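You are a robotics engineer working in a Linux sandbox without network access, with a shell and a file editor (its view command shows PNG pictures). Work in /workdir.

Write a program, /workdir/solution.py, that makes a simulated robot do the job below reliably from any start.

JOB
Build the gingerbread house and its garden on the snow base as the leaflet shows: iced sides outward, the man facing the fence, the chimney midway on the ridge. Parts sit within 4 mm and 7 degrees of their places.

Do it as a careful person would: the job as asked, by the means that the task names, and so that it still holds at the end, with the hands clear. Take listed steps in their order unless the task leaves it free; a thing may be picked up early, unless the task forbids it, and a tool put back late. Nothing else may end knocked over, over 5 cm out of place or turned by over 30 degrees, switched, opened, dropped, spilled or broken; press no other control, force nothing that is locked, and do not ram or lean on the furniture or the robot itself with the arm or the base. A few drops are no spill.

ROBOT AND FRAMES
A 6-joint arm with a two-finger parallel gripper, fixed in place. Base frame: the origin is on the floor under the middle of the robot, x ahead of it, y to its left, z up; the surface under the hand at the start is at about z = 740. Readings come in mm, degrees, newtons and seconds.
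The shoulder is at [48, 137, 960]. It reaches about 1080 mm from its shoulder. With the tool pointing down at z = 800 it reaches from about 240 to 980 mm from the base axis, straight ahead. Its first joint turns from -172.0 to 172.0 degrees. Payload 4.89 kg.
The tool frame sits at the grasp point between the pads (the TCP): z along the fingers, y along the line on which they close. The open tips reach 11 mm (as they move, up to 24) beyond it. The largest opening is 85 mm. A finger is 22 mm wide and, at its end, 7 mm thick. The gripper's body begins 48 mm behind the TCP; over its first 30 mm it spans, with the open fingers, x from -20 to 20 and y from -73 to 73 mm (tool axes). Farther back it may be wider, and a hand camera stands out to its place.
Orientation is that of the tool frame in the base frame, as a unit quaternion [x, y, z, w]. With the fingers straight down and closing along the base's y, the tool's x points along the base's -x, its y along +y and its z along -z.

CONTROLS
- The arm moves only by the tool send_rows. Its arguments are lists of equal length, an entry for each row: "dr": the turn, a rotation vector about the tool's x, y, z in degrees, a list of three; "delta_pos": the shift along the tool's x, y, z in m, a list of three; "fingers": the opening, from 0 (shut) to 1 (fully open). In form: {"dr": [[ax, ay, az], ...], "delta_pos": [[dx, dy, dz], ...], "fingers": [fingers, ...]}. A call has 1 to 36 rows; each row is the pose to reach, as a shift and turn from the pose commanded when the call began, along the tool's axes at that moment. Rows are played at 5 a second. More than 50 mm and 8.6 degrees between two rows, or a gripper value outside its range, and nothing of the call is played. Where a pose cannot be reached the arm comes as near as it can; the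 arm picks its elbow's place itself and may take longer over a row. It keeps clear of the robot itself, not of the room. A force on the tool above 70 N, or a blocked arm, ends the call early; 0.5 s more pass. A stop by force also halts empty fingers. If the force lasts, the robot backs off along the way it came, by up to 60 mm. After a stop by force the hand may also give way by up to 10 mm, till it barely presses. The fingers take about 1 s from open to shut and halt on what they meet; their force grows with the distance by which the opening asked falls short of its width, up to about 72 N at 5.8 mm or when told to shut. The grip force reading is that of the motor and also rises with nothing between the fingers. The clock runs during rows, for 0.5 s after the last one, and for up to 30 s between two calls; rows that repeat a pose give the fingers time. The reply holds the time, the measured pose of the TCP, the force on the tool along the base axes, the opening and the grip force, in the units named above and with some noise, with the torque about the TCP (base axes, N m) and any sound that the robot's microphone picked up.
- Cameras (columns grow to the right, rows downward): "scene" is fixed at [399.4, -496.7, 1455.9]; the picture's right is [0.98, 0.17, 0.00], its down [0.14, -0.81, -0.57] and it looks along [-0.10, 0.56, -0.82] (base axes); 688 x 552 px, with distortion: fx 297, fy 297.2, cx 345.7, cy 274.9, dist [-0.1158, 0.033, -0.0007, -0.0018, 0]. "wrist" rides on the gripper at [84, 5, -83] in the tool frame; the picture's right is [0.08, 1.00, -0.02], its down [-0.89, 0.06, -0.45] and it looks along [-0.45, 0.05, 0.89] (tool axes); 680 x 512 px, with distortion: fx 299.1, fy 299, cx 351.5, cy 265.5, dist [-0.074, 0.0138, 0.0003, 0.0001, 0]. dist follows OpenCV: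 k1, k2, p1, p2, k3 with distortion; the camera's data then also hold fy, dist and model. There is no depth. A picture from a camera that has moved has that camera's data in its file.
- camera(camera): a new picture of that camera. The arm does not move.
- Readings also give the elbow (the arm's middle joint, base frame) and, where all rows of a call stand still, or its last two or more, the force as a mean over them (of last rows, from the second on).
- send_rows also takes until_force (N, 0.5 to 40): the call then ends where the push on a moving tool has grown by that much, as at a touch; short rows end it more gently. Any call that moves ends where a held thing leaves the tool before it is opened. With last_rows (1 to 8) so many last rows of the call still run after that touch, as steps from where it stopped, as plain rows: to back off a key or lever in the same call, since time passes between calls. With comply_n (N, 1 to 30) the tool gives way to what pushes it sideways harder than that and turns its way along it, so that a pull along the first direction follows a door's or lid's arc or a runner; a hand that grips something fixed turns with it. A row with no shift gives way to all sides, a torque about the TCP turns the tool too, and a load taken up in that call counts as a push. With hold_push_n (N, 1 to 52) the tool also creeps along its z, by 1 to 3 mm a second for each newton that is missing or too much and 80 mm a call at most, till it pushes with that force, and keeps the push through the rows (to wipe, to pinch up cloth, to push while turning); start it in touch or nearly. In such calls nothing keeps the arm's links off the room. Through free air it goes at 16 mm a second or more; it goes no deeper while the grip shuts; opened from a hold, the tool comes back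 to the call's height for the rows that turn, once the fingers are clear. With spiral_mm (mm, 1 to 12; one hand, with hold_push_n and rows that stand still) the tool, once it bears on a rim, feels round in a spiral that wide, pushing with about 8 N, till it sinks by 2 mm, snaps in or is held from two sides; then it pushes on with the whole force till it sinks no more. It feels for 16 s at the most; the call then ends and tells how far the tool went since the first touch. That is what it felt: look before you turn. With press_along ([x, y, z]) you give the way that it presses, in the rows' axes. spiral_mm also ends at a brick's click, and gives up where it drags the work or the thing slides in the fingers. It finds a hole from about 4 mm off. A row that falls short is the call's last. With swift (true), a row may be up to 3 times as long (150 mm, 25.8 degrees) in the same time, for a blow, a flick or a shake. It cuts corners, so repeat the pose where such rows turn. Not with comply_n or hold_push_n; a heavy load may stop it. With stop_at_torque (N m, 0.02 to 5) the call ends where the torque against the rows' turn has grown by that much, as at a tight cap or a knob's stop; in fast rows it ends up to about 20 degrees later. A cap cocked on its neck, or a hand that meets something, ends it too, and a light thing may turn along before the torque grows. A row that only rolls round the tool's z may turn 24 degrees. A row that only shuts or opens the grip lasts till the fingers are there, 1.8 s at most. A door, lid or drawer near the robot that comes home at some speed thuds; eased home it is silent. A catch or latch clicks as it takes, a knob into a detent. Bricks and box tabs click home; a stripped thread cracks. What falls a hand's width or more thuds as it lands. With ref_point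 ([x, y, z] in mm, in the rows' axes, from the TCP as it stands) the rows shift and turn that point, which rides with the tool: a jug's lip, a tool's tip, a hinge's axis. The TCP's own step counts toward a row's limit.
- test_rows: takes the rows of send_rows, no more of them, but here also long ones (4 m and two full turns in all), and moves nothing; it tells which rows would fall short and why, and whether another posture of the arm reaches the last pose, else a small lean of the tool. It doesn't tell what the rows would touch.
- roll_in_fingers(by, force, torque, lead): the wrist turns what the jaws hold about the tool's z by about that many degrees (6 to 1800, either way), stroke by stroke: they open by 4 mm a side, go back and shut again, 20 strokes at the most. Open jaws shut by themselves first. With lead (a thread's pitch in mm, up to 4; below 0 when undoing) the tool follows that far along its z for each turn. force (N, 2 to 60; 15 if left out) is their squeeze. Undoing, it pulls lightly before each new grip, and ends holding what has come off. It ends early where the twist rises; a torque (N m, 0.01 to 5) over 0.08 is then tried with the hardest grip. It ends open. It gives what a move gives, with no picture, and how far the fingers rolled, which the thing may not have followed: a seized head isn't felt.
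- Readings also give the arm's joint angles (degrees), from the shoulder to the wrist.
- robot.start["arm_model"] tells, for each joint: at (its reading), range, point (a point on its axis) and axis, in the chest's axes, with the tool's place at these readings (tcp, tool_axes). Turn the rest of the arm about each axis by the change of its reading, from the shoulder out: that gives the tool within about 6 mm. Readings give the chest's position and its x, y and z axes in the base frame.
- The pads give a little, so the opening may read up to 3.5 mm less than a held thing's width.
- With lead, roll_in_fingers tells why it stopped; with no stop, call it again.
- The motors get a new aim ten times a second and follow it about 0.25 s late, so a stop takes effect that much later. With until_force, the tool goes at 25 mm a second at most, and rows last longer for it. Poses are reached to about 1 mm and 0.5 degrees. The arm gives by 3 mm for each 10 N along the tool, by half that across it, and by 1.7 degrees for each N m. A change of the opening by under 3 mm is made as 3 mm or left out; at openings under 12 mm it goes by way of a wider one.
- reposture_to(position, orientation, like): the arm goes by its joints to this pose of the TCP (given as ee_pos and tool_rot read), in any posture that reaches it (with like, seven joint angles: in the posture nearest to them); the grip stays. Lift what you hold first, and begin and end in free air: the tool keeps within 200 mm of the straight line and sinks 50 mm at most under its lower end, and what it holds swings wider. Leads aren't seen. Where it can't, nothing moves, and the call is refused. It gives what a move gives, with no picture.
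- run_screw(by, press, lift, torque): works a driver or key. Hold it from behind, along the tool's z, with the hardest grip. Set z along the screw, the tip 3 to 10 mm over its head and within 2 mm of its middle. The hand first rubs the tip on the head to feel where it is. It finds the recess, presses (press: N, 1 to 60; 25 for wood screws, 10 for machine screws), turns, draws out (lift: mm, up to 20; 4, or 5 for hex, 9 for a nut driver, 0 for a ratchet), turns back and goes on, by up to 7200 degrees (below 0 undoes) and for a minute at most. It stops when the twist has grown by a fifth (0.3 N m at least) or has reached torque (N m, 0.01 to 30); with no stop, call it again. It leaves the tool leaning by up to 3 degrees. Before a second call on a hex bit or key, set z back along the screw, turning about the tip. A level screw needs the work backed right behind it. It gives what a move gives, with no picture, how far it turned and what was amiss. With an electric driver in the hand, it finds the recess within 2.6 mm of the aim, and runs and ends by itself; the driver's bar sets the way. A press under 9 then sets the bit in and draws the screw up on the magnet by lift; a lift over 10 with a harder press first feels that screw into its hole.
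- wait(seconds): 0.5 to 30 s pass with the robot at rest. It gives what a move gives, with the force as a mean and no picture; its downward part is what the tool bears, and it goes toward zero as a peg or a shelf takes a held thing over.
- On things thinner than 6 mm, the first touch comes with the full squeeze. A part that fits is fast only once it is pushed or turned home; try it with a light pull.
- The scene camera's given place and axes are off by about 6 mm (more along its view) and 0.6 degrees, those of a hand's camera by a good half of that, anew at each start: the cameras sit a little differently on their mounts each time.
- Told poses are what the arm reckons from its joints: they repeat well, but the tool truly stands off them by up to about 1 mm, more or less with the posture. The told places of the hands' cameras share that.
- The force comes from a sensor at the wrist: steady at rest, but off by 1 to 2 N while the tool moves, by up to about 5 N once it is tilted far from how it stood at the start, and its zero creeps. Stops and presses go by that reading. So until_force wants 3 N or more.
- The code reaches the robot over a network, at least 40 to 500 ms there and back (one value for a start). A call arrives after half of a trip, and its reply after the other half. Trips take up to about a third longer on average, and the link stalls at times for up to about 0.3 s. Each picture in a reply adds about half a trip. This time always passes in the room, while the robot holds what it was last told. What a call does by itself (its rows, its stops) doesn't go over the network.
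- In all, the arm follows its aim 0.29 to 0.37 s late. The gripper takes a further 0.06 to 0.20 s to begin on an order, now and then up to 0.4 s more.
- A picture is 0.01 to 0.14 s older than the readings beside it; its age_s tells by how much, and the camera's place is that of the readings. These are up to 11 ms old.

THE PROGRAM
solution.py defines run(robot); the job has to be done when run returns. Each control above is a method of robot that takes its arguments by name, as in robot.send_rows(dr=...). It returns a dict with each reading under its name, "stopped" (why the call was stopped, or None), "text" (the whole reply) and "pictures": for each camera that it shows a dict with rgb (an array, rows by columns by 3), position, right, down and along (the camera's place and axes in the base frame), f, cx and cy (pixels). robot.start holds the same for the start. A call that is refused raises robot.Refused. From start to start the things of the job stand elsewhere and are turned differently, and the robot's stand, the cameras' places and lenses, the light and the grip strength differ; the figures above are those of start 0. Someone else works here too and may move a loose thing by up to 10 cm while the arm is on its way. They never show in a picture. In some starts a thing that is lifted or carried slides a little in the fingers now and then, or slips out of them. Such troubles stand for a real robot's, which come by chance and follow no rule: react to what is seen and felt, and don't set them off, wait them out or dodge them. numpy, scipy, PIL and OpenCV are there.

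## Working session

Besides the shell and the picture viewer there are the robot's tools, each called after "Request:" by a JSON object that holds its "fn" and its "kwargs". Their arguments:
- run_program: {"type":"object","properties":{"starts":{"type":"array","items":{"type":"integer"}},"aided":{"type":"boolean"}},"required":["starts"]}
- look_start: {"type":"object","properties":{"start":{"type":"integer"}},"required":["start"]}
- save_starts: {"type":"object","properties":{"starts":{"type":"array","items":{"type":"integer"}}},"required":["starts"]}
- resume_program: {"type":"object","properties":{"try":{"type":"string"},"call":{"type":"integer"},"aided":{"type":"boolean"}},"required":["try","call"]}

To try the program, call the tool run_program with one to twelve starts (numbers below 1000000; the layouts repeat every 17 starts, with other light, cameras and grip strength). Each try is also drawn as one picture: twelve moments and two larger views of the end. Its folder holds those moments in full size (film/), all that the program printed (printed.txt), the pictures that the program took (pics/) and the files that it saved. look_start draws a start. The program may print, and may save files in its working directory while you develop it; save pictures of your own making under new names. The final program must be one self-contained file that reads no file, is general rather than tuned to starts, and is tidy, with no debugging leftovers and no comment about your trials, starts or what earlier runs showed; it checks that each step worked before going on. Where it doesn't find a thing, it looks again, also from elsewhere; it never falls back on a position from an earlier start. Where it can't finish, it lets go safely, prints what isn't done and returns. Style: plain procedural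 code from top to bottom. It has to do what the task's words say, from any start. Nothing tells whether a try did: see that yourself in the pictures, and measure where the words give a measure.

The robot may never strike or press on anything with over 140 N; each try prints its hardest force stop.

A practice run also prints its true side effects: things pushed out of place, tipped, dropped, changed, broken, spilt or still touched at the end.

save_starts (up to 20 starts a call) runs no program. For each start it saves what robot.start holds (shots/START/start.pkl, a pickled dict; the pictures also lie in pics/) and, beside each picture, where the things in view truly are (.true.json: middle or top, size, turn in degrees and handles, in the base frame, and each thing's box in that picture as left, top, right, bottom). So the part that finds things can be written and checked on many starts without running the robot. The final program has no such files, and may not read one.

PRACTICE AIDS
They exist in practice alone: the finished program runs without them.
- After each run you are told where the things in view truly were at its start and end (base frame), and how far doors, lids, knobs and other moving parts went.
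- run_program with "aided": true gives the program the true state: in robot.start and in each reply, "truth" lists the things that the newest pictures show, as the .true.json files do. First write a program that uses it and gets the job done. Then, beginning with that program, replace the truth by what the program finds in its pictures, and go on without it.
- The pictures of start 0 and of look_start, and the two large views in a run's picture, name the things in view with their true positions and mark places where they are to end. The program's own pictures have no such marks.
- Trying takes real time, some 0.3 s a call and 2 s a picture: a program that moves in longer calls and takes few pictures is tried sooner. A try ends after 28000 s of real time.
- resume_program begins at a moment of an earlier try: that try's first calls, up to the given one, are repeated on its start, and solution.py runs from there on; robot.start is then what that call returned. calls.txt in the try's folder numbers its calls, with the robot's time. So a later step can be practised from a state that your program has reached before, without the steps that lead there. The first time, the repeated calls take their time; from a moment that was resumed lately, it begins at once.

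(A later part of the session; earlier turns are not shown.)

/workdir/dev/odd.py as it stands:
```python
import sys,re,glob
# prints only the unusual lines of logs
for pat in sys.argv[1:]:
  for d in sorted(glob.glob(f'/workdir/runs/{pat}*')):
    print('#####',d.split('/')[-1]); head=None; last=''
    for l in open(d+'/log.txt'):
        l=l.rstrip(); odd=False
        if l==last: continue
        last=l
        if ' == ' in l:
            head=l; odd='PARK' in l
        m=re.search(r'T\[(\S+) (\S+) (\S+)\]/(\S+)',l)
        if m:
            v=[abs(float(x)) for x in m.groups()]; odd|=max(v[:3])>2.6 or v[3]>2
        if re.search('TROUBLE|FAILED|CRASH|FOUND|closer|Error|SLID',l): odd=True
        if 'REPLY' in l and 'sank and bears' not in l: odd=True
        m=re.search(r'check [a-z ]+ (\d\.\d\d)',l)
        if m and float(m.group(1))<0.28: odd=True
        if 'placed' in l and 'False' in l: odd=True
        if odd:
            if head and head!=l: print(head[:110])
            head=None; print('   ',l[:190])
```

```bash
cd /workdir && python dev/odd.py 018_start218 018_start219 018_start220 018_start223 018_start224 | grep -v "SLID -[0-2]\|SLID 0\|in row 3: the held\|closer\|not seen home" | sed 's/; the commanded pose is  {}//; s/ p[0-9]* t[0-9]* / /; s/^ *//' | sed -E 's/^(c[0-9]+ == [A-Za-z ]+[0-9.]+) .*/\1/' | cut -c1-100 | tr '\n' '|' | sed 's/#####/\n#####/g'; tail -3 runs/018_start216/printed.txt; cat dev/p5_things.py
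```

```text
##### 018_start218|c161 == side wall 2.81|c180 check side wall 0.18 [-1.4 0.6 -0.1 -0.8 -0.5 -0.2]|c180 placed side wall False 0.00 T[0.3 -9.5 -2.0]/22|c180 == door gable 3.06|c199 check door gable 0.27 [1.1 -1.0 -0.4 0.1 -0.6 -0.2]|c275 == lower tree 1.58|c293 check lower tree 0.24 [0.4 -0.6 -1.2 0.5 -0.8 -0.6]|c293 placed lower tree False 0.00 T[-0.6 -0.6 -1.3]/0|c395 == pop 7.93|c400 before T[6.0 -0.4 3.1]/-0|c403 TROUBLE the fingers did not get hold of the pop|c403 == pop 8.00|c431 in hand 0.38 [0.3 -0.2 -0.4 0.1 0.1 -0.0] 17.30 T[2.2 0.1 3.6]/1|c435 SLID -5.67|c440 in hand 0.37 [-0.3 -0.2 -1.9 0.1 0.2 -0.0] 17.30 T[3.0 0.1 7.6]/2|c444 SLID -5.95|c451 check pop 0.13 [-1.1 0.0 1.1 -0.9 -1.7 0.0]|c451 placed pop False 0.00 T[-1.2 14.2 3.7]/35|c451 == PARK pop 10.75|c472 == pop 7.96|c500 placed pop True 2.02 T[-1.9 -0.4 -0.3]/4|c500 == man 1.63|c519 REPLY  {'the tool went since the first touch': [0.6, -0.5, -0.1]} [1.6 2.9 6.8]|c524 == fence 2.77|c548 == fence 3.02|c572 check fence 0.27 [-1.4 -1.4 -1.1 -0.0 -0.2 -0.3]|
##### 018_start219|c166 == window gable 4.96|c186 check window gable 0.11 [-2.8 1.8 -0.6 1.5 0.8 -0.3]|c186 placed window gable False 0.00 T[-0.7 -21.5 -4.2]/22|c244 == roof 2.81|c259 REPLY  {'the tool went since the first touch': [5.1, -2.5, -3.4]} [-2.7 6.8 4.4]|c264 check roof 0.08 [-1.3 2.0 -1.4 0.6 0.3 -0.1]|c264 placed roof False 0.00 T[-2.4 -18.5 -5.1]/-0|c264 == roof 2.81|c283 check roof 0.09 [-1.5 0.6 -0.1 -0.2 -0.1 0.2]|c283 placed roof False 0.00 T[4.7 -20.1 -2.6]/-0|c283 == chimney 2.01|c302 check chimney 0.15 [0.7 -1.6 -0.3 -0.4 0.8 0.1]|c302 placed chimney False 0.00 T?|c302 == lower tree 2.03|c321 check lower tree 0.12 [2.0 -0.1 -0.7 0.9 -0.5 0.0]|c321 placed lower tree False 0.00 T[1.5 10.2 -3.0]/20|c321 == lower tree 1.75|c340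 check lower tree 0.16 [1.0 0.1 0.3 0.7 -0.9 -0.9]|c340 placed lower tree False 0.00 T[0.9 10.7 -3.0]/20|c340 == upper tree 4.19|c349 REPLY stopped in row 2: the held thing left the tool [0.0 0.6 -0.8]|c349 TROUBLE the upper tree did not come up|c358 SEEK upper tree [834.8 21.8 766.1 -0.2 0.0 -86.1] T[0.8 -0.9 -17.2]/-0|c358 TROUBLE the upper tree is lost|c358 == upper tree 4.19|c377 check upper tree 0.07 [-0.8 -1.1 -0.1 -0.6 0.1 0.4]|c377 placed upper tree False 0.00 T[-83.4 -0.0 -25.6]/108|c377 FAILED upper tree|c423 == red gumdrop 6.44|c453 == pop 7.36|c480 FAILED pop|c499 == fence 3.03|c518 check fence 0.27 [0.4 0.0 0.3 -0.7 -0.5 -0.3]|c518 == fence 3.14|c530 in hand 0.36 [-0.9 0.2 2.3 -0.1 -1.8 0.1] 4.10 T[0.8 0.3 -18.3]/-0|c534 SLID 17.83|c541 check fence 0.26 [1.6 2.9 -1.4 0.4 -0.9 0.3]|
##### 018_start220|c173 == roof 2.79|c193 check roof 0.07 [2.2 -1.8 2.2 0.3 0.4 0.0]|c193 placed roof False 0.00 T[-8.3 -86.3 -31.1]/-40|c193 == roof 2.79|c219 check roof 0.09 [1.4 -0.8 1.0 -0.9 0.1 0.2]|c219 placed roof False 0.00 T[27.7 -76.6 -39.2]/-40|c219 == chimney 1.94|c231 check base 0.15 [-4.4 -0.6 -0.0 0.0 0.0 0.5]|c242 REPLY  {'heard': 'thud'} [0.3 -0.1 0.0]|c246 check chimney 0.13 [-2.6 1.4 0.3 0.1 -0.5 1.0]|c246 placed chimney False 0.00 T?|c246 == lower tree 1.86|c262 SLID 19.81|c270 check lower tree 0.13 [-2.6 -2.4 0.2 0.2 1.3 -0.5]|c270 placed lower tree False 0.00 T[0.5 -42.9 -16.2]/90|c270 == lower tree 1.65|c286 SLID 5.81|c289 REPLY  {'the tool went since the first touch': [-0.2, 0.3, -0.2]} [0.3 -1.4 7.5]|c292 in hand 0.25 [-1.9 -0.4 1.3 0.0 -1.9 -0.1] 2.90 T[0.1 0.0 6.9]/-0|c299 REPLY  {'the tool went since the first touch': [1.3, 0.0, -0.1]} [0.6 1.0 7.6]|c302 in hand 0.18 [-1.3 -0.0 0.4 0.0 -2.3 -0.0] 2.90 T[-0.1 0.5 7.4]/1|c309 REPLY  {'the tool went since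 the first touch': [1.0, 0.2, 0.0]} [-0.5 1.0 7.5]|c310 TROUBLE the lower tree did not go into its place|c312 in hand 0.18 [-1.0 0.4 0.2 0.0 -1.7 0.1] 2.90 T[0.9 0.1 7.1]/1|c315 == lower tree 1.65|c320 check lower tree 0.17 [3.6 0.3 -0.1 0.0 0.0 -4.8]|c320 TROUBLE the lower tree is not where it was|c329 SEEK lower tree [516.3 -452.6 744.5 -0.0 -0.0 135.2] T[3.5 -0.2 -0.7]/-0|c335 TROUBLE the lower tree is lost|c335 FAILED lower tree|c335 == upper tree 4.21|c354 check upper tree 0.15 [-2.2 0.5 -0.4 0.0 -0.6 -1.7]|c354 placed upper tree False 0.00 T[-19.9 0.8 10.7]/16|c354 == upper tree 2.50|c373 check upper tree 0.16 [-0.9 -0.7 0.7 1.6 1.4 -2.1]|c373 placed upper tree False 0.00 T[-29.6 1.0 4.4]/34|c373 == purple gumdrop 5.18|c391 SLID 1.13|c419 == red gumdrop 6.21|c436 check base 0.20 [-0.5 4.5 0.3 0.0 0.0 0.0]|c453 check base 0.15 [0.2 -1.3 0.1 0.0 0.0 0.3]|c459 TROUBLE the red gumdrop did not go into its place|c464 == red gumdrop 6.21|c485 TROUBLE the fingers did not get hold of the red gumdrop|c485 == red gumdrop 6.21|c489 check red gumdrop 0.16 [-0.4 2.1 0.1 -0.0 -0.0 -0.2]|c489 TROUBLE the red gumdrop is not where it was|c498 FOUND red gumdrop [553.1 -360.4 752.4 125.2 -4.5 125.2] T?|c498 == PARK red gumdrop 8.15|c515 == PARK red gumdrop 10.13|c538 FAILED red gumdrop|c538 == pop 7.38|c566 SLID 25.26|c571 in hand 0.34 [0.4 0.1 1.5 -0.1 -0.8 0.0] 17.90 T[2.4 -0.2 25.1]/1|c580 in hand 0.34 [0.7 -0.0 -1.8 0.0 0.5 -0.0] 17.90 T[3.1 -0.1 24.7]/1|c587 TROUBLE the pop did not go into its place|c589 in hand 0.18 [0.5 -0.1 2.4 0.1 -1.9 -0.0] 17.90 T[2.0 -0.1 24.8]/0|c592 == pop 7.44|c597 check pop 0.26 [-7.2 -0.3 11.5 0.0 2.9 -0.1]|c597 before T[1.5 -0.0 9.6]/3|c615 in hand 0.25 [0.7 -0.1 0.8 0.0 0.4 0.0] 18.90 T[1.7 -0.1 9.1]/3|c619 SLID 24.30|c624 in hand 0.28 [1.0 -0.1 0.1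 0.0 -1.3 -0.0] 18.90 T[0.9 -0.2 32.5]/2|c633 in hand 0.28 [0.6 0.1 1.8 -0.1 -1.0 0.0] 18.90 T[0.4 0.2 33.4]/1|c640 TROUBLE the pop did not go into its place|c642 in hand 0.09 [-0.9 0.1 -0.5 -0.1 -0.1 0.0] 18.90 T[0.0 0.3 33.5]/-2|c645 == pop 7.44|c650 check pop 0.20 [-4.8 0.6 9.0 0.3 2.2 0.0]|c650 TROUBLE the pop is not where it was|c659 SEEK pop [544.4 -227.8 747.3 -44.4 -72.6 -51.5] T[-5.1 0.7 31.6]/0|c659 FOUND pop [530.4 -198.7 747.1 -43.6 -72.9 -50.6] T[-0.1 0.5 -0.3]/0|c659 == pop 7.46|c680 TROUBLE the pop slipped out|c682 REPLY  {'heard': 'thud'} [0.6 0.4 -0.1]|c689 SEEK pop [740.4 -86.4 793.2 -0.3 -0.2 14.6] T[25.9 62.0 -58.1]/83|c695 TROUBLE the pop is lost|c695 FAILED pop|c695 == pop 7.50|c716 TROUBLE the fingers did not get hold of the pop|c716 == pop 7.42|c720 before T[2.7 0.1 0.0]/5|c738 in hand 0.46 [-0.9 0.5 1.2 -0.2 0.7 0.1] 18.20 T[-3.3 1.1 -0.1]/6|c740 TROUBLE the pop slipped out|c742 REPLY  {'heard': 'thud, thud'} [0.3 0.9 -0.6]|c749 SEEK pop [736.8 -30.2 762.5 0.0 0.0 43.9] T[16.6 -3.2 -26.6]/83|c749 FOUND pop [724.5 -34.6 747.3 -61.6 -63.8 -71.5] T[20.6 26.9 -18.3]/1|c749 TROUBLE there is no way to grip the pop|c749 FAILED pop|c749 == man 1.58|c773 == fence 3.11|c797 check fence 0.18 [-0.1 0.5 -0.8 -1.0 -0.4 -0.2]|c797 placed fence False 0.00 T[-0.3 1.0 -0.5]/-0|c797 == fence 3.06|c809 check base 0.26 [-0.6 0.9 -0.0 -0.0 -0.0 -0.1]|
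##### 018_start223|c141 == roof 2.81|c156 REPLY  {'the tool went since the first touch': [7.9, -9.4, -11.9]} [-0.3 4.5 0.6]|c161 check roof 0.08 [-0.0 1.4 -1.4 1.1 0.4 -0.4]|c161 placed roof False 0.00 T[-2.8 -60.5 -22.7]/-1|c161 == roof 2.81|c173 check base 0.27 [4.8 0.5 -0.2 0.0 0.0 -1.3]|c193 check roof 0.07 [1.4 -1.3 0.4 1.4 0.6 0.6]|c193 placed roof False 0.00 T[-1.5 -67.0 -17.5]/-0|c193 == chimney 2.01|c208 REPLY  {'heard': 'thud'} [-0.1 0.4 0.2]|c212 check chimney 0.10 [2.3 -1.9 -0.5 -0.1 -1.7 0.1]|c212 placed chimney False 0.00 T?|c212 == lower tree 1.96|c224 check base 0.24 [3.4 3.4 0.0 0.0 0.0 -0.2]|c236 SLID 36.32|c242 in hand 0.40 [-0.1 -0.5 -0.2 0.4 -0.0 -0.1] 4.00 T[-0.3 0.1 37.8]/-0|c254 check lower tree 0.01 [2.8 -0.5 0.0 -1.3 -0.7 0.5]|c254 placed lower tree False 0.00 T[-195.6 -10.1 -41.9]/90|c254 == lower tree 1.69|c265 TROUBLE the arm was stopped on its way|c266 TROUBLE the arm was stopped on its way|c271 == lower tree 1.69|c276 check lower tree 0.07 [9.5 4.6 -0.1 0.0 -0.0 1.2]|c276 TROUBLE the lower tree is not where it was|c285 SEEK lower tree [458.0 609.4 740.7 -0.0 0.0 56.9] T[-0.0 -29.9 -35.6]/90|c297 FOUND lower tree [449.2 614.6 743.0 81.8 44.4 44.4] T[0.3 0.0 2.2]/-0|c297 == PARK lower tree 12.73|c312 == lower tree 1.69|c317 check lower tree 0.22 [2.8 1.1 0.2 -0.0 0.0 -2.0]|c317 TROUBLE the lower tree is not where it was|c317 FAILED lower tree|c317 == upper tree 4.21|c328 check base 0.06 [4.8 -0.5 -0.0 -0.0 0.0 -0.0]|c343 check upper tree 0.02 [-1.6 1.2 -0.0 0.8 -0.8 -0.3]|c343 placed upper tree False 0.00 T[4.8 90.9 -59.6]/90|c343 == upper tree 1.85|c362 check upper tree 0.01 [-4.1 -0.8 -0.1 -1.1 1.3 1.2]|c362 placed upper tree False 0.00 T[7.0 -29.4 -38.8]/54|c453 == pop 8.60|c458 before T[-7.0 2.6 1.4]/-20|c474 TROUBLE the fingers did not get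 hold of the pop|c474 == pop 9.43|c478 before T[-6.4 -0.6 1.6]/-20|c496 in hand 0.46 [-0.3 0.2 0.4 -0.1 -0.5 0.1] 19.60 T[6.5 0.8 1.2]/20|c500 SLID -4.34|c505 in hand 0.43 [-0.4 0.2 -0.7 -0.1 0.0 0.1] 19.60 T[6.9 0.5 2.1]/22|c509 SLID -5.44|c514 in hand 0.45 [-1.0 0.2 -0.7 -0.1 -0.6 0.1] 19.60 T[7.6 0.4 3.5]/24|c518 SLID -5.93|c521 TROUBLE the pop did not go into its place|c523 in hand 0.26 [-1.0 -0.1 -0.0 -0.0 0.3 0.1] 19.60 T[6.9 -0.2 4.0]/-26|c526 == pop 7.14|c531 before T[-3.0 0.1 1.6]/-1|c549 in hand 0.60 [-0.4 0.5 -0.3 -0.2 0.1 0.0] 19.20 T[2.9 -0.9 2.0]/2|c558 in hand 0.57 [-0.1 0.4 -1.9 -0.2 1.8 0.1] 19.20 T[3.7 -1.0 2.3]/1|c562 SLID -3.17|c567 in hand 0.59 [-0.9 0.4 -2.6 -0.3 3.0 0.1] 19.20 T[4.6 -0.5 3.1]/3|c571 SLID -3.74|c574 TROUBLE the pop did not go into its place|c576 in hand 0.52 [-1.2 0.4 -1.9 -0.2 -0.1 0.0] 19.20 T[4.7 -1.0 3.1]/4|c579 == pop 7.14|c584 before T[2.9 0.6 0.7]/-1|c600 TROUBLE the fingers did not get hold of the pop|c600 == pop 10.22|c604 before T[8.5 -1.0 1.2]/2|c620 TROUBLE the fingers did not get hold of the pop|c620 FAILED pop|c639 == fence 3.05|c658 check fence 0.25 [-1.8 -1.3 -2.1 0.2 1.5 1.6]|c658 placed fence False 0.00 T[-0.6 -0.2 -0.5]/-0|c658 == fence 3.16|
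##### 018_start224|c167 == roof 2.85|c182 REPLY  {'the tool went since the first touch': [-0.1, -2.0, -3.5]} [1.1 -1.6 15.0]|c187 placed roof True 4.31 T[4.6 1.8 -3.3]/-0|c187 == roof 2.85|c202 REPLY  {'the tool went since the first touch': [-6.0, 4.2, -1.6]} [4.5 -3.7 6.9]|c207 placed roof True 2.59 T[-9.4 3.3 -4.5]/-0|c226 == lower tree 1.72|c245 check lower tree 0.22 [0.3 -2.8 0.5 -1.3 -0.9 0.1]|c245 placed lower tree False 0.00 T[0.4 -4.4 -1.4]/9|c245 == lower tree 1.61|c264 check lower tree 0.21 [1.7 1.1 -0.8 1.5 -0.8 -0.2]|c264 placed lower tree False 0.00 T[0.5 0.0 -1.6]/0|c264 == upper tree 4.89|c283 check upper tree 0.04 [1.7 -1.4 -0.1 -0.4 0.1 0.3]|c283 placed upper tree False 0.00 T[101.5 -0.3 -38.3]/122|c302 == purple gumdrop 3.67|c353 == red gumdrop 5.89|c457 == fence 2.78|c462 check fence 0.26 [0.3 -0.2 0.4 0.0 0.0 -0.1]|c476 check fence 0.23 [-2.0 -0.7 -2.3 0.1 1.7 0.7]|c476 placed fence False 0.00 T[-0.1 0.1 -0.8]/0|c476 == fence 2.98|c481 check figure rack 0.23 [2.4 -0.2 -0.0 -0.1 0.1 -0.0]|c488 TROUBLE the figure rack has been moved|c488 == fence 2.98|c493 check figure rack 0.24 [-0.4 0.3 0.1 0.1 0.2 0.0]|c500 check figure rack 0.20 [-0.4 0.2 -0.2 0.1 0.1 0.0]|c500 TROUBLE the figure rack is gone|c500 == fence 2.98|c505 check figure rack 0.24 [-0.3 0.3 0.3 -0.0 0.3 0.1]|c512 check figure rack 0.19 [-0.3 0.3 -0.0 -0.0 0.1 0.0]|c512 TROUBLE the figure rack is gone|c512 == fence 2.98|c517 check figure rack 0.24 [-0.5 0.2 0.3 0.0 0.2 0.1]|c524 check figure rack 0.20 [-0.5 0.1 0.1 -0.0 0.1 0.0]|c524 TROUBLE the figure rack is gone|c524 == fence 2.98|c529 check figure rack 0.26 [-0.6 0.5 0.1 0.1 0.2 0.1]|c529 check fence 0.26 [0.2 -0.1 -0.0 0.0 0.0 -0.1]|c543 check fence 0.27 [-1.4 -0.1 -2.6 0.6 1.0 0.7]|

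# ---------------------------------------------------------------- colours

# Shares of red, green and blue under white light, how far they may stray, and the least brightness.
COLOURS = {"white": ((0.335, 0.335, 0.33), 0.04, 0.6),
           "pink": ((0.42, 0.265, 0.315), 0.055, 0.45),
           "green": ((0.32, 0.48, 0.20), 0.09, 0.08),
           "brown": ((0.54, 0.31, 0.15), 0.12, 0.05),
           "red": ((0.61, 0.19, 0.20), 0.12, 0.25),
           "yellow": ((0.50, 0.40, 0.10), 0.08, 0.42),
           "purple": ((0.34, 0.22, 0.44), 0.12, 0.15)}


def measure_white(pictures):
    points = apply(W.base.pose, W.base.shape[0].skin[1::2])
    colours = np.concatenate([sample(picture.rgb, project(picture, points))[in_sight(picture, points)]
                              for picture in pictures])
    unclipped = colours[colours.max(axis=1) <= np.percentile(colours.max(axis=1), 25)]
    return np.median(unclipped / unclipped[:, 1:2], axis=0) * np.median(colours[:, 1])


def likeness(colours, name):
    """How well colours agree with a named one, from 0 to 1."""
    shares, stray, least = COLOURS[name]
    balanced = colours / W.white + 0.005
    total = balanced.sum(axis=-1)
    tint, named = balanced / total[..., None] - 1 / 3, np.subtract(shares, 1 / 3)
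    if name not in ("white", "pink"):
        tint *= np.minimum(1, norm(named) / (norm(tint) + 1e-6))[..., None]
    return np.exp(-(norm(tint - named) / stray) ** 2) * np.minimum(total / (3 * least), 1) ** 3


def colour_fit(things, pictures, others=()):
    """How well the pictures show the colours of things where they would be."""
    seen = {}
    for picture, thing in product(pictures, things):
        for piece in thing.shape:
            if piece.colour:
                points = apply(thing.pose, piece.skin)
                owner = None if piece.turned else thing
                points = points[in_sight(picture, points, owner, without([*things, *others], [thing]))]
                colours = sample(picture.rgb, project(picture, points))
                seen.setdefault(piece.colour, []).extend(likeness(colours, piece.colour))
    return np.mean([np.sum(values) / (len(values) + 2) for values in seen.values() if values] or [0])


# ---------------------------------------------------------------- maps of the table

CELL = 4.0
GRID = np.dstack(np.meshgrid(np.arange(-100, 1300, CELL), np.arange(-1200, 1200, CELL), indexing="ij"))


def cells_of(points):
    index = np.round((points[..., :2] - GRID[0, 0]) / CELL).astype(int)
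    index = np.clip(index, 0, np.array(GRID.shape[:2]) - 1)
    return index[..., 0], index[..., 1]


def level(height):
    return np.dstack([GRID, np.broadcast_to(height, GRID.shape[:2])])


def height_map(clouds):
    """The heights over the table that two clouds of depth points agree on. What is unseen counts as tall."""
    maps = np.zeros((len(clouds) + 2, *GRID.shape[:2]), np.float32)
    views = np.zeros(GRID.shape[:2])
    for heights, (picture, points, _) in zip(maps, clouds):
        points = apply(camera_of(picture), points)
        np.maximum.at(heights, cells_of(points), points[:, 2] - W.table)
        views += norm(GRID - on_level(picture, picture.centre, W.table)[0, :2]) < 410
    return np.maximum(ndimage.median_filter(np.sort(maps, axis=0)[-2], 3), 250 * (views < 2))


def colour_map(pictures, colour, height):
    """How much each cell at that height shows the colour; near pictures count most."""
    spots = level(height)
    total, weight_sum = np.zeros(GRID.shape[:2]), np.full(GRID.shape[:2], 0.03)
    for picture in pictures:
        distance = norm(spots - camera_of(picture)[:3, 3])
        near = distance < 700
        pixels = project(picture, spots[near])
        weight = in_frame(picture, pixels) * (sample(hand_mask(picture), pixels) == 0)
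        weight = weight * (400 / np.maximum(distance[near], 300)) ** 6
        total[near] += weight * likeness(sample(picture.rgb, pixels), colour)
        weight_sum[near] += weight
    return total / weight_sum


def peaks(field, radius, count):
    """The places of the clearest spots of about that radius in a map."""
    blobs = (ndimage.gaussian_filter(field, 0.5 * radius / CELL)
             - ndimage.gaussian_filter(field, 1.5 * radius / CELL))
    tops = (blobs == ndimage.maximum_filter(blobs, int(3 * radius / CELL))) & (blobs > 0.03)
    return GRID[tops][np.argsort(-blobs[tops])[:count]]


def sheet_side(frame, rough, outward, pictures):
    """Where a leaflet's white margin ends on one side; its depth points tell that only roughly."""
    sides = rough + outward * np.arange(-60, 61)
    points = apply(frame, [[(0.58 * z, -side, z) for z in range(5, 160, 10)] for side in sides])
    total, count = np.zeros(len(sides) - 10), 10.0
    for picture in pictures:
        if norm(camera_of(picture)[:3, 3] - points[60, 0]) < 650:
            pixels = project(picture, points)
            seen = in_frame(picture, pixels) & (sample(hand_mask(picture), pixels) == 0)
            colours = sample(picture.rgb, pixels)
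            white = likeness(2.5 * colours, "white") * seen
            step = norm(colours[4:-6] - colours[10:]) / (norm(colours[4:-6]) + 20) * seen[10:]
            total += (np.minimum(step, 0.3) * np.sqrt(white[4:-6] * white[:-10])).sum(axis=1)
            count += seen[10:].sum(axis=1)
    clarity = total / count
    return sides[10 + clarity.argmax()] + 3 * outward if clarity.max() > 0.08 else rough + 15 * outward


def find_leaflets(clouds):
    """The leaflets, which are white sheets that lean back by 30 degrees, as things to keep clear of."""
    points = np.concatenate([apply(camera_of(picture), points[likeness(1.5 * colours, "white") > 0.4])
                             for picture, points, colours in clouds]) - (0, 0, W.table)
    points = np.unique(np.round(points[(points[:, 2] > 35) & (points[:, 2] < 240)] / 5), axis=0) * 5
    leaflets = []
    while len(points) > 400 and len(leaflets) < 3:
        sheets = []
        for yaw in range(-100, 100):
            foot = points @ (cosd(yaw), sind(yaw), -0.58)
            counts, bounds = np.histogram(foot, np.arange(0, 1400, 3))
            middle = bounds[ndimage.uniform_filter(counts, 3).argmax()] + 1.5
            sheets.append((abs(foot - middle) < 5, yaw, middle))
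        on_sheet, yaw, foot = max(sheets, key=lambda sheet: sheet[0].sum())
        counts, bounds = np.histogram(points[on_sheet] @ (sind(yaw), -cosd(yaw), 0), range(-1500, 1500, 10))
        stretches = ndimage.label(ndimage.binary_closing(counts > 5, iterations=2))[0]
        stretch = stretches == np.bincount(stretches, counts * (stretches > 0)).argmax()
        if counts[stretch].sum() < 300 or points[on_sheet, 2].std() < 20:
            break
        span = bounds[:-1][stretch]
        frame, half = turn(z=yaw) @ shift(foot, -span.mean()), np.ptp(span) / 2 + 5
        for tolerance in (15, 10, 6):
            x, y, z = apply(inv(frame), points).T
            near = (abs(x - 0.58 * z) < tolerance) & (abs(y) < half)
            slant, offset = np.polyfit(y[near], (x - 0.58 * z)[near], 1)
            frame = frame @ shift(offset) @ turn(z=-atand(slant, 1))
        frame = shift(z=W.table) @ frame
        sides = [sheet_side(frame, half * outward, outward, [cloud[0] for cloud in clouds]) for outward in (-1, 1)]
        shape = [prism([(-4, 0), (170, 0), (170, 300)], *sides, frame=UPRIGHT)]
        leaflets.append(new_thing("leaflet", frame, shape))
        points = points[distance_to(leaflets[-1], points + (0, 0, W.table)) > 60]
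    return leaflets


# ---------------------------------------------------------------- finding the parts

RACKED = {"wall rack": [("side wall", 0, -57), ("side wall", 0, -19), ("gable", 0, 19), ("gable", 0, 57)],
          "figure rack": [("fence", -45, -57), ("fence", -45, -19), ("man", 45, -19),
                          ("lower tree", -45, 19), ("lower tree", -45, 57),
                          ("upper tree", 45, 19), ("upper tree", 45, 57)]}

# The spot by which each loose thing is noticed: its colour, its radius and its place on the thing.
SPOTS = {"wall rack": (None, 60, (0, 0, 50)),
         "figure rack": ("green", 70, (-5, 38, 45)),
         "roof": ("pink", 11, (0, -4.7, 20)),
         "chimney": ("white", 14, (0, 0, 40)),
         "pop": ("pink", 10, (0, 0, POP_STICK)),
         "window gable": ("brown", 50, (0, 0, 48)),
         "door gable": ("brown", 50, (0, 0, 48)),
         "side wall": ("brown", 40, (0, 0, 35)),
         "fence": ("brown", 25, (0, 0, 20)),
         "man": ("brown", 20, (0, 0, 32)),
         "lower tree": ("green", 20, (0, 0, 35)),
         "upper tree": ("green", 20, (0, 0, 25)),
         **{colour + " gumdrop": (colour, 8, (0, 0, 14)) for colour in GUMDROP_HOLES}}

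# How far a fit may shift and turn a thing, along and about x, y and z.
ON_TABLE, ANYHOW = (6, 6, 0.5, 0.2, 0.2, 6), (4, 4, 3, 4, 4, 4)


def is_round(kind):
    return kind == "pop" or "gumdrop" in kind


def resting_poses(kind):
    """The ways in which a thing rests on the table, the handiest first. Lying, its top is toward -x."""
    face, back, side, other_side = (turn(y=-90) @ turn(z=angle) for angle in (90, 270, 0, 180))
    if kind == "pop":
        tilts = [turn(y=-81.5)]
    elif kind in ("side wall", "chimney"):
        tilts = [np.eye(4), side, other_side, face, back]
    elif kind == "roof" or kind in RACKED:
        tilts = [np.eye(4)]
    else:
        tilts = [np.eye(4), side] if is_round(kind) else [np.eye(4), face, back]
    return [shift(z=W.table - apply(tilt, edge_points(W.shapes[kind]))[:, 2].min()) @ tilt for tilt in tilts]


def likely_poses(kind):
    """The poses in which a loose thing is looked for: flat parts lie, and a pop may be propped up."""
    rests = resting_poses(kind)
    if kind == "pop":
        return rests + [rests[0] @ nudged(shift(z=POP_STICK * W.scale), (0, 0, 0, 0, -18, 0))]
    return rests[-2:] if kind in FLAT else rests


def group_at(kind, pose):
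    """A thing, followed by the parts that stand in it if it is a rack."""
    return [new_thing(kind, pose)] + [
        new_thing(part, pose @ shift(x * W.scale, y * W.scale, RACK_FLOOR * W.scale))
        for part, x, y in RACKED.get(kind, [])]


def best_pictures(pictures, point, others, count):
    around = point + 12 * np.array([(0, 0, 1), (1, 1, 0), (1, -1, 0), (-1, 1, 0), (-1, -1, 0)])
    seeing = [picture for picture in pictures if in_sight(picture, around, None, others).mean() > 0.5]
    return sorted(seeing, key=lambda picture: norm(camera_of(picture)[:3, 3] - point))[:count]


def best_fit(group, pictures, radius, yaws=(0,), spread=ON_TABLE, pivot=None):
    """Fit things anew, within a radius and some turns. Returns the score and the move."""
    pivot = shift(*middle_of(group[0])) if pivot is None else pivot
    others = without(W.things, group)
    moves = [pivot @ turn(z=yaw) @ inv(pivot) for yaw in yaws]
    shifts = disc_of_shifts(radius, np.interp(radius, (4, 10, 60), (1, 2, 4.5)))
    fits = []
    for _, move in search(group, pictures[:3], moves, shifts, others, 2 + (radius > 4))[:4]:
        nudge, share = refine(moved(group, move), pictures, spread, others, move @ pivot)
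        colour = colour_fit(moved(group, nudge @ move), pictures, others)
        fits.append((share * np.sqrt(colour), nudge @ move))
    return max(fits, key=lambda fit: fit[0])


def fit_at(kind, rest, place, pictures):
    """The best fit of a resting thing with its spot near a place: its score and its group."""
    _, radius, spot = SPOTS[kind]
    spot = apply(rest, np.multiply(spot, W.scale))
    pivot = shift(*place, spot[2])
    group = group_at(kind, shift(*place - spot[:2]) @ rest)
    pictures = best_pictures(pictures, pivot[:3, 3], W.things, 5)
    if not pictures:
        return 0.0, group
    step = {"chimney": 15, "roof": 6}.get(kind, 30 if "gumdrop" in kind else 8)
    yaws = [0] if "gumdrop" in kind and rest[2, 2] > 0.9 else range(0, 360, step)
    score, move = best_fit(group, pictures, 0.75 * radius, yaws, ON_TABLE, pivot)
    score *= np.interp(norm(place - W.base.pose[:2, 3]), (600, 900), (1, 0.6))
    return score * (1 if kind == "pop" or rest[2, 2] > 0.9 else 0.85), moved(group, move)


def candidates(kind, pictures):
    """Fits of a kind of thing at the places where its spot may show, the best first."""
    colour, radius, spot = SPOTS[kind]
    rests = likely_poses(kind)
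    height = apply(rests[0], np.multiply(spot, W.scale))[2]
    field = colour_map(pictures, colour, height) if colour else 1.0 * (abs(W.heights - 90) < 45)
    places = [place for place in peaks(field, radius, 12)
              if all(distance_to(thing, [(*place, height)])[0] > 3 for thing in W.things)]
    fits = []
    for place in places[:6]:
        fits.append(max((fit_at(kind, rest, place, pictures) for rest in rests), key=lambda fit: fit[0]))
        if fits[-1][0] > 0.48 and "gumdrop" not in kind:
            break
    return sorted(fits, key=lambda fit: -fit[0])


def update_clutter():
    """Take the known things out of the map of heights; what is left, widened, is clutter."""
    W.heights[W.heights < 26] = 0
    for thing in W.things:
        raised = np.nonzero(W.heights)
        top, margin = (290, 40) if thing.kind == "leaflet" else (110, 22)
        columns = level(W.table)[raised] + np.arange(5, top, 20)[:, None, None] * (0, 0, 1)
        W.heights[raised] *= distance_to(thing, columns).min(axis=0) > margin
    W.clutter = ndimage.maximum_filter(ndimage.grey_opening(W.heights, 2), 5)
```

```bash
cd /workdir
cat dev/p3_vision.py dev/p7_icing.py
```

```text
# ---------------------------------------------------------------- pictures

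def new_thing(kind, pose, shape=None):
    shape = shape or W.shapes[kind]
    corners = np.concatenate([apply(piece.frame, piece.bounds) for piece in shape])
    return SimpleNamespace(kind=kind, pose=pose, shape=shape, radius=norm(np.ptp(corners, axis=0)) / 2,
                           middle=(corners.min(axis=0) + corners.max(axis=0)) / 2)


def middle_of(thing):
    return apply(thing.pose, thing.middle)


def without(things, unwanted):
    return [thing for thing in things if not any(thing is other for other in unwanted)]


def as_picture(data, hand=None):
    """A camera's data in the form used here; hand is the hand as it stood, for its own camera."""
    told = shift(*data["position"])
    axes = np.array([data["right"], data["down"], data["along"]]).T
    told[:3, :3] = Rotation.from_matrix(axes).as_matrix()
    return SimpleNamespace(
        told=told, hand=hand, cache={},
        rgb=cv2.GaussianBlur(np.asarray(data["rgb"], np.float32), (0, 0), 0.7),
        focal=np.array([data["f"], data.get("fy", data["f"])]),
        centre=np.array([data["cx"], data["cy"]]),
        dist=np.array(data.get("dist", np.zeros(5)), float))


def camera_of(picture):
    return picture.told @ W.mount_error if picture.hand else picture.told


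def project(picture, points, camera=None):
    """The pixels of points; those that the lens can't see lie far outside the picture."""
    local = apply(inv(camera_of(picture) if camera is None else camera), points)
    depth = np.maximum(local[..., 2], 1e-3)
    x, y = local[..., 0] / depth, local[..., 1] / depth
    k1, k2, p1, p2, k3 = picture.dist
    rr = np.minimum(x * x + y * y, 4.0)
    gain = 1 + rr * (k1 + rr * (k2 + rr * k3))
    bent = np.stack([x * gain + 2 * p1 * x * y + p2 * (rr + 2 * x * x),
                     y * gain + 2 * p2 * x * y + p1 * (rr + 2 * y * y)], axis=-1)
    return np.where(rr[..., None] < 4.0, bent * picture.focal + picture.centre, -999.0)


def sample(image, pixels):
    """The image's values at pixels, for an array of pixels of any shape."""
    flat = pixels.reshape(-1, 2).astype(np.float32)
    grid = np.pad(flat, ((0, 512 - len(flat) % 512), (0, 0))).reshape(-1, 512, 2)
    values = cv2.remap(image, grid, None, cv2.INTER_LINEAR, borderMode=cv2.BORDER_REPLICATE)
    values = values.reshape(-1, *image.shape[2:])[:len(flat)]
    return values.reshape(pixels.shape[:-1] + image.shape[2:])


def in_frame(picture, pixels, border=5):
    size = np.array(picture.rgb.shape[1::-1])
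    return ((pixels > border) & (pixels < size - 1 - border)).all(axis=-1)


def in_sight(picture, points, owner=None, others=()):
    """Which points the picture shows, past their owner, the other things and the hand."""
    seen = in_frame(picture, project(picture, points))
    eye = camera_of(picture)[:3, 3]
    screens = [(thing, 0.8) for thing in others if thing is not owner]
    screens += [(thing, margin) for thing, margin in ((owner, -0.4), (picture.hand, 1.5)) if thing]
    for thing, margin in screens:
        if seen.any():
            seen[seen] = ~hidden_by(thing, points[seen], eye, margin)
    return seen


def visible_edges(picture, things, others=()):
    """Points, directions and weights of the edges of things that the picture should show."""
    eye, found = camera_of(picture)[:3, 3], []
    for thing in things:
        rows = []
        for piece in thing.shape:
            points, along, face, other_face = np.moveaxis(piece.edges @ thing.pose[:3, :3].T, 1, 0)
            points = points + thing.pose[:3, 3]
            view = unit(eye - points)
            facing = np.sort([(face * view).sum(1), (other_face * view).sum(1)], axis=0)
            if piece.turned:
                keep, weight = abs(facing[0]) < 0.07, np.ones(len(points))
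                along = unit(np.cross(face, view))
            else:
                keep = (facing[1] > 0.04) & (abs((along * view).sum(1)) < 0.985)
                weight = np.where(facing[0] < 0.04, 1.0, 0.25) * norm(np.cross(along, view))
            rows.append(np.c_[points, along, weight][keep])
        rows = np.concatenate(rows)
        found.append(rows[in_sight(picture, rows[:, :3], thing, [*things, *others])])
    found = np.concatenate(found)
    return found[:, :3], found[:, 3:6], found[:, 6]


def edge_normals(picture, points, along):
    direction = unit(project(picture, points + 0.5 * along) - project(picture, points))
    return direction[:, ::-1] * (1, -1)


# ---------------------------------------------------------------- fitting edges

FAINT = 0.03


def nearest_edges(picture, pixels, normals, radius):
    """For each pixel, the offset along its normal to the likeliest edge, and that edge's clarity."""
    steps = np.arange(-int(radius) - 3, int(radius) + 4)
    sideways = normals[:, ::-1] * (1, -1)
    grid = (pixels[:, None, None] + steps[:, None, None] * normals[:, None, None]
            + np.array([[-1.3], [0], [1.3]]) * sideways[:, None, None])
    profile = sample(picture.rgb, grid).mean(axis=2)
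    slope = norm(profile[:, 2:] - profile[:, :-2]) / 2
    before, peak, after = slope[:, :-2], slope[:, 1:-1], slope[:, 2:]
    offsets = steps[2:-2] + np.clip(0.5 * (before - after) / (before - 2 * peak + after - 1e-6), -1, 1)
    contrast = peak / (norm(profile[:, 2:-2]) + 35) * ((peak >= before) & (peak > after))
    best = np.argmax(np.sqrt(contrast) * np.exp(-(offsets / radius) ** 2), axis=1)
    offsets, contrast = offsets[np.arange(len(best)), best], contrast[np.arange(len(best)), best]
    return offsets, contrast ** 2 / (contrast ** 2 + FAINT ** 2)


def fit_edges(pictures, edges, pixels_for, values, spread, radii):
    """Adjust values till pixels_for(picture, points, values) lie on edges in the pictures.

    spread tells how far from zero each value is likely to be, and radii how far to look for
    edges in each round. Returns the values and the share of the edges that were found.
    """
    free = np.flatnonzero(spread)
    prior = np.diag(1 / np.array(spread, float)[free] ** 2)
    nudges = np.eye(len(values))[free] * 0.01
    normals = [edge_normals(picture, points, along) for picture, (points, along, _) in zip(pictures, edges)]
    weights = np.concatenate([weight for _, _, weight in edges])
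    values, share = np.array(values, float), 0.0
    for radius in radii if weights.sum() > 3 else ():
        slopes, found = [], []
        for picture, (points, _, _), normal in zip(pictures, edges, normals):
            pixels = pixels_for(picture, points, values)
            slopes.append([((pixels_for(picture, points, values + nudge) - pixels) * normal).sum(1) * 100
                           for nudge in nudges])
            found.append(nearest_edges(picture, pixels, normal, radius))
        slopes = np.concatenate(slopes, axis=1).T
        offsets, clarity = np.concatenate(found, axis=1)
        step = np.zeros(len(free))
        for tolerance in (radius, radius / 2, radius / 3, radius / 3):
            trust = weights * clarity / (1 + ((offsets - slopes @ step) / tolerance) ** 2) ** 2
            weighted = slopes.T * trust / max(1.0, radius / 2) ** 2
            step = np.linalg.solve(weighted @ slopes + prior, weighted @ offsets - prior @ values[free])
        values[free] += step
        share = np.average(clarity * np.exp(-((offsets - slopes @ step) / 1.3) ** 2), weights=weights)
    return values, share


def nudged(frame, values):
    """The move that shifts and turns things by six values, taken in the given frame."""
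    return frame @ shift(*values[:3]) @ turn(*values[3:6]) @ inv(frame)


def moved(things, move):
    return [new_thing(thing.kind, move @ thing.pose, thing.shape) for thing in things]


def refine(things, pictures, spread, others=(), frame=None, radius=5.0):
    """The small common move that makes things fit the pictures, and how well they then fit."""
    frame = things[0].pose if frame is None else frame
    values, others = np.zeros(6), without(others, things)
    for radii in ((radius, radius * 0.6), (max(2.0, radius * 0.4), 2.0, 1.5)):
        move = nudged(frame, values)
        edges = [visible_edges(picture, moved(things, move), others) for picture in pictures]

        def pixels_for(picture, points, trial):
            return project(picture, apply(nudged(frame, trial) @ inv(move), points))

        values, share = fit_edges(pictures, edges, pixels_for, values, spread, radii)
    return nudged(frame, values), share


def edge_maps(picture, blur):
    """For each of eight directions, how clear an edge with that normal runs near each pixel."""
    if ("edges", blur) not in picture.cache:
        dx, dy = (cv2.Sobel(picture.rgb, cv2.CV_32F, *order) / 8 for order in ((1, 0), (0, 1)))
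        level = (norm(picture.rgb) + 35) ** 2
        even, odd = (dx * dx - dy * dy).sum(2) / level, (2 * dx * dy).sum(2) / level
        scale = np.hypot(even, odd) + (1.3 * FAINT) ** 2
        disc = cv2.getStructuringElement(cv2.MORPH_ELLIPSE, (2 * blur - 1,) * 2)
        maps = []
        for angle in range(0, 360, 45):
            agree = np.maximum((even * float(cosd(angle)) + odd * float(sind(angle))) / scale, 0)
            maps.append(cv2.GaussianBlur(cv2.dilate(agree ** 2, disc), (0, 0), 0.6 * blur))
        maps = np.array(maps) - 0.5 * np.roll(maps, 4, axis=0)
        picture.cache["edges", blur] = (maps * 120).astype(np.int8)
    return picture.cache["edges", blur]


def search(things, pictures, moves, shifts, others=(), blur=3):
    """Try each move of the things with each shift; for each move, its best score and whole move."""
    results, others = [], without(others, things)
    for move in moves:
        total, weight_sum = np.zeros(len(shifts)), 10.0
        for picture in pictures:
            points, along, weight = visible_edges(picture, moved(things, move), others)
            some = slice(None, None, len(points) // 150 + 1)
            points, along, weight = points[some], along[some], weight[some]
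            normals = edge_normals(picture, points, along)
            bins = np.round(atand(normals[:, 1], normals[:, 0]) / 22.5).astype(int) % 8
            pixels = project(picture, points + shifts[:, None])
            inside = in_frame(picture, pixels, 0)
            pixels = np.round(pixels * inside[..., None]).astype(int)
            total += (edge_maps(picture, blur)[bins, pixels[..., 1], pixels[..., 0]] * inside) @ weight
            weight_sum += weight.sum()
        results.append((total.max() / weight_sum / 120, shift(*shifts[total.argmax()]) @ move))
    return sorted(results, key=lambda result: -result[0])


def disc_of_shifts(radius, step, axes=np.eye(3)[:2]):
    ticks = np.arange(-(radius // step), radius // step + 1) * step
    grid = np.array(list(product(ticks, ticks)))
    return grid[norm(grid) <= radius + step / 2] @ axes


# ---------------------------------------------------------------- telling the iced sides

def strokes(*lines):
    """Points (x, z) along lines on a face and along their mirror images."""
    points = np.concatenate([np.linspace(line[:2], line[2:], 8) for line in lines])
    return np.r_[points, points * (-1, 1)]


# For each kind: points on the icing, and for each of them a bare point close by.
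ICING = {"gable": (strokes((4, 104.2, 24, 87.7), (26, 86, 46, 69.6), (48, 64, 48, 40)),
                   strokes((7, 95, 22, 82.5), (24, 80.5, 41, 66.5), (42, 62, 42, 42))),
         "side wall": (strokes((14, 50, 29, 50), (14, 44, 29, 44), (14, 36, 29, 36)),
                       strokes((0, 50, 5, 50), (38, 44, 42, 44), (0, 36, 5, 36))),
         "man": (strokes((4, 65, 4, 66.5), (0, 56.5, 4, 58.5), (18, 43, 18, 48)),
                 strokes((0, 68, 0, 71), (3, 51, 6, 48), (11, 44, 11, 47)))}
GABLE_DOT = strokes((0, 84, 2, 87)), strokes((10, 81, 13, 86))


def contrast(pose, marks, pictures, others):
    """The log ratios of the colours at marks to those beside them on the face toward -y.

    Also returns how much of the face was seen, where 1 is one whole good view.
    """
    marked, bare = (apply(pose, np.insert(points, 1, -3.7, axis=1) * W.scale) for points in marks)
    total, seen = np.zeros(3), 0.0
    for picture in pictures:
        way = camera_of(picture)[:3, 3] - marked.mean(axis=0)
        facing = -unit(way) @ pose[:3, 1]
        if facing > 0.3:
            both = in_sight(picture, marked, None, others) & in_sight(picture, bare, None, others)
            colours = [sample(picture.rgb, project(picture, points[both])) + 8 for points in (marked, bare)]
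            weight = min(1.0, facing * 400 / norm(way)) ** 3 / len(marked)
            total += weight * np.log(colours[0] / colours[1]).sum(axis=0)
            seen += weight * both.sum()
    return total / (seen + 1e-3), seen


def iced_evidence(part, pictures):
    """Above zero if the icing is on the part's side toward -y, below zero if on the other."""
    evidence = 0.0
    for sign, pose in ((1, part.pose), (-1, part.pose @ turn(z=180))):
        ratios, seen = contrast(pose, ICING[part.kind], pictures, without(W.things, [part]))
        evidence += sign * np.clip((ratios[1] - 0.13) / 0.1, -1, 2) * min(1.0, seen / 0.4)
    return evidence


def door_evidence(gable, pictures):
    """Above zero if the dot under the gable's apex is red, as over the door; below if yellow."""
    ratios, seen = contrast(gable.pose, GABLE_DOT, pictures, without(W.things, [gable]))
    return np.clip((ratios[0] - 2 * ratios[1]) / 0.2, -2, 2) * min(1.0, seen / 0.3)


def view_from(point, direction, distance):
    """Arm coordinates that put the camera about that way from a point, looking at it."""
    views = []
    for pitch, roll, spin in product((-20, 0, 20, 35), (-25, 0, 25), range(-160, 161, 40)):
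        coords = within_reach(view_of(point, distance, pitch, roll, spin))
        camera = arm_pose(coords) @ W.mount
        way = unit(camera[:3, 3] - point)
        cost = 60 * norm(way - direction) + (abs(pitch) + abs(roll)) / 10
        views.append((cost + 200 * max(0, 0.87 + way @ camera[:3, 2]), coords))
    views.sort(key=lambda view: view[0])
    return next((coords for _, coords in views if reachable(arm_pose(coords))
                 and clearance(arm_pose(coords), OPEN, W.things) >= ROOMY), views[0][1])


def study_rack(rack):
    """Turn the models of a rack's one-sided parts as their icing lies, and name the gables."""
    group = [thing for thing in W.things if thing is rack
             or any(thing.kind == kind for kind, _, _ in RACKED[rack.kind])]
    parts = [part for part in group if part.kind in ICING]
    gables = [part for part in parts if part.kind == "gable"]
    middle = np.mean([apply(part.pose, (0, 0, 55)) for part in parts], axis=0)
    pictures = []
    for aside, rise in ((0, 1.25), (0.6, 1.1), (-0.6, 1.7)):
        ways = [unit(rack.pose[:3, :3] @ (aside, side, rise)) for side in (-1, 1)]
        pictures += pictures_from([view_from(middle, way, 190 + 25 * len(gables)) for way in ways])
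        move = refine(group, pictures, ON_TABLE, W.things)[0]
        for thing in group:
            thing.pose = move @ thing.pose
        evidence = [iced_evidence(part, pictures) for part in parts]
        for part, value in zip(parts, evidence):
            part.pose = part.pose @ turn(z=180 * (value < 0))
        if gables:
            evidence.append(door_evidence(gables[0], pictures) - door_evidence(gables[1], pictures))
        note("evidence", rack.kind, np.array(evidence), six(inv(rack.pose) @ move @ rack.pose))  # DEV
        if min(np.abs(evidence)) > 1.2:
            break
    for gable, kind in zip(gables[::1 if evidence[-1] > 0 else -1], ("door gable", "window gable")):
        gable.kind, gable.shape = kind, W.shapes[kind]
```

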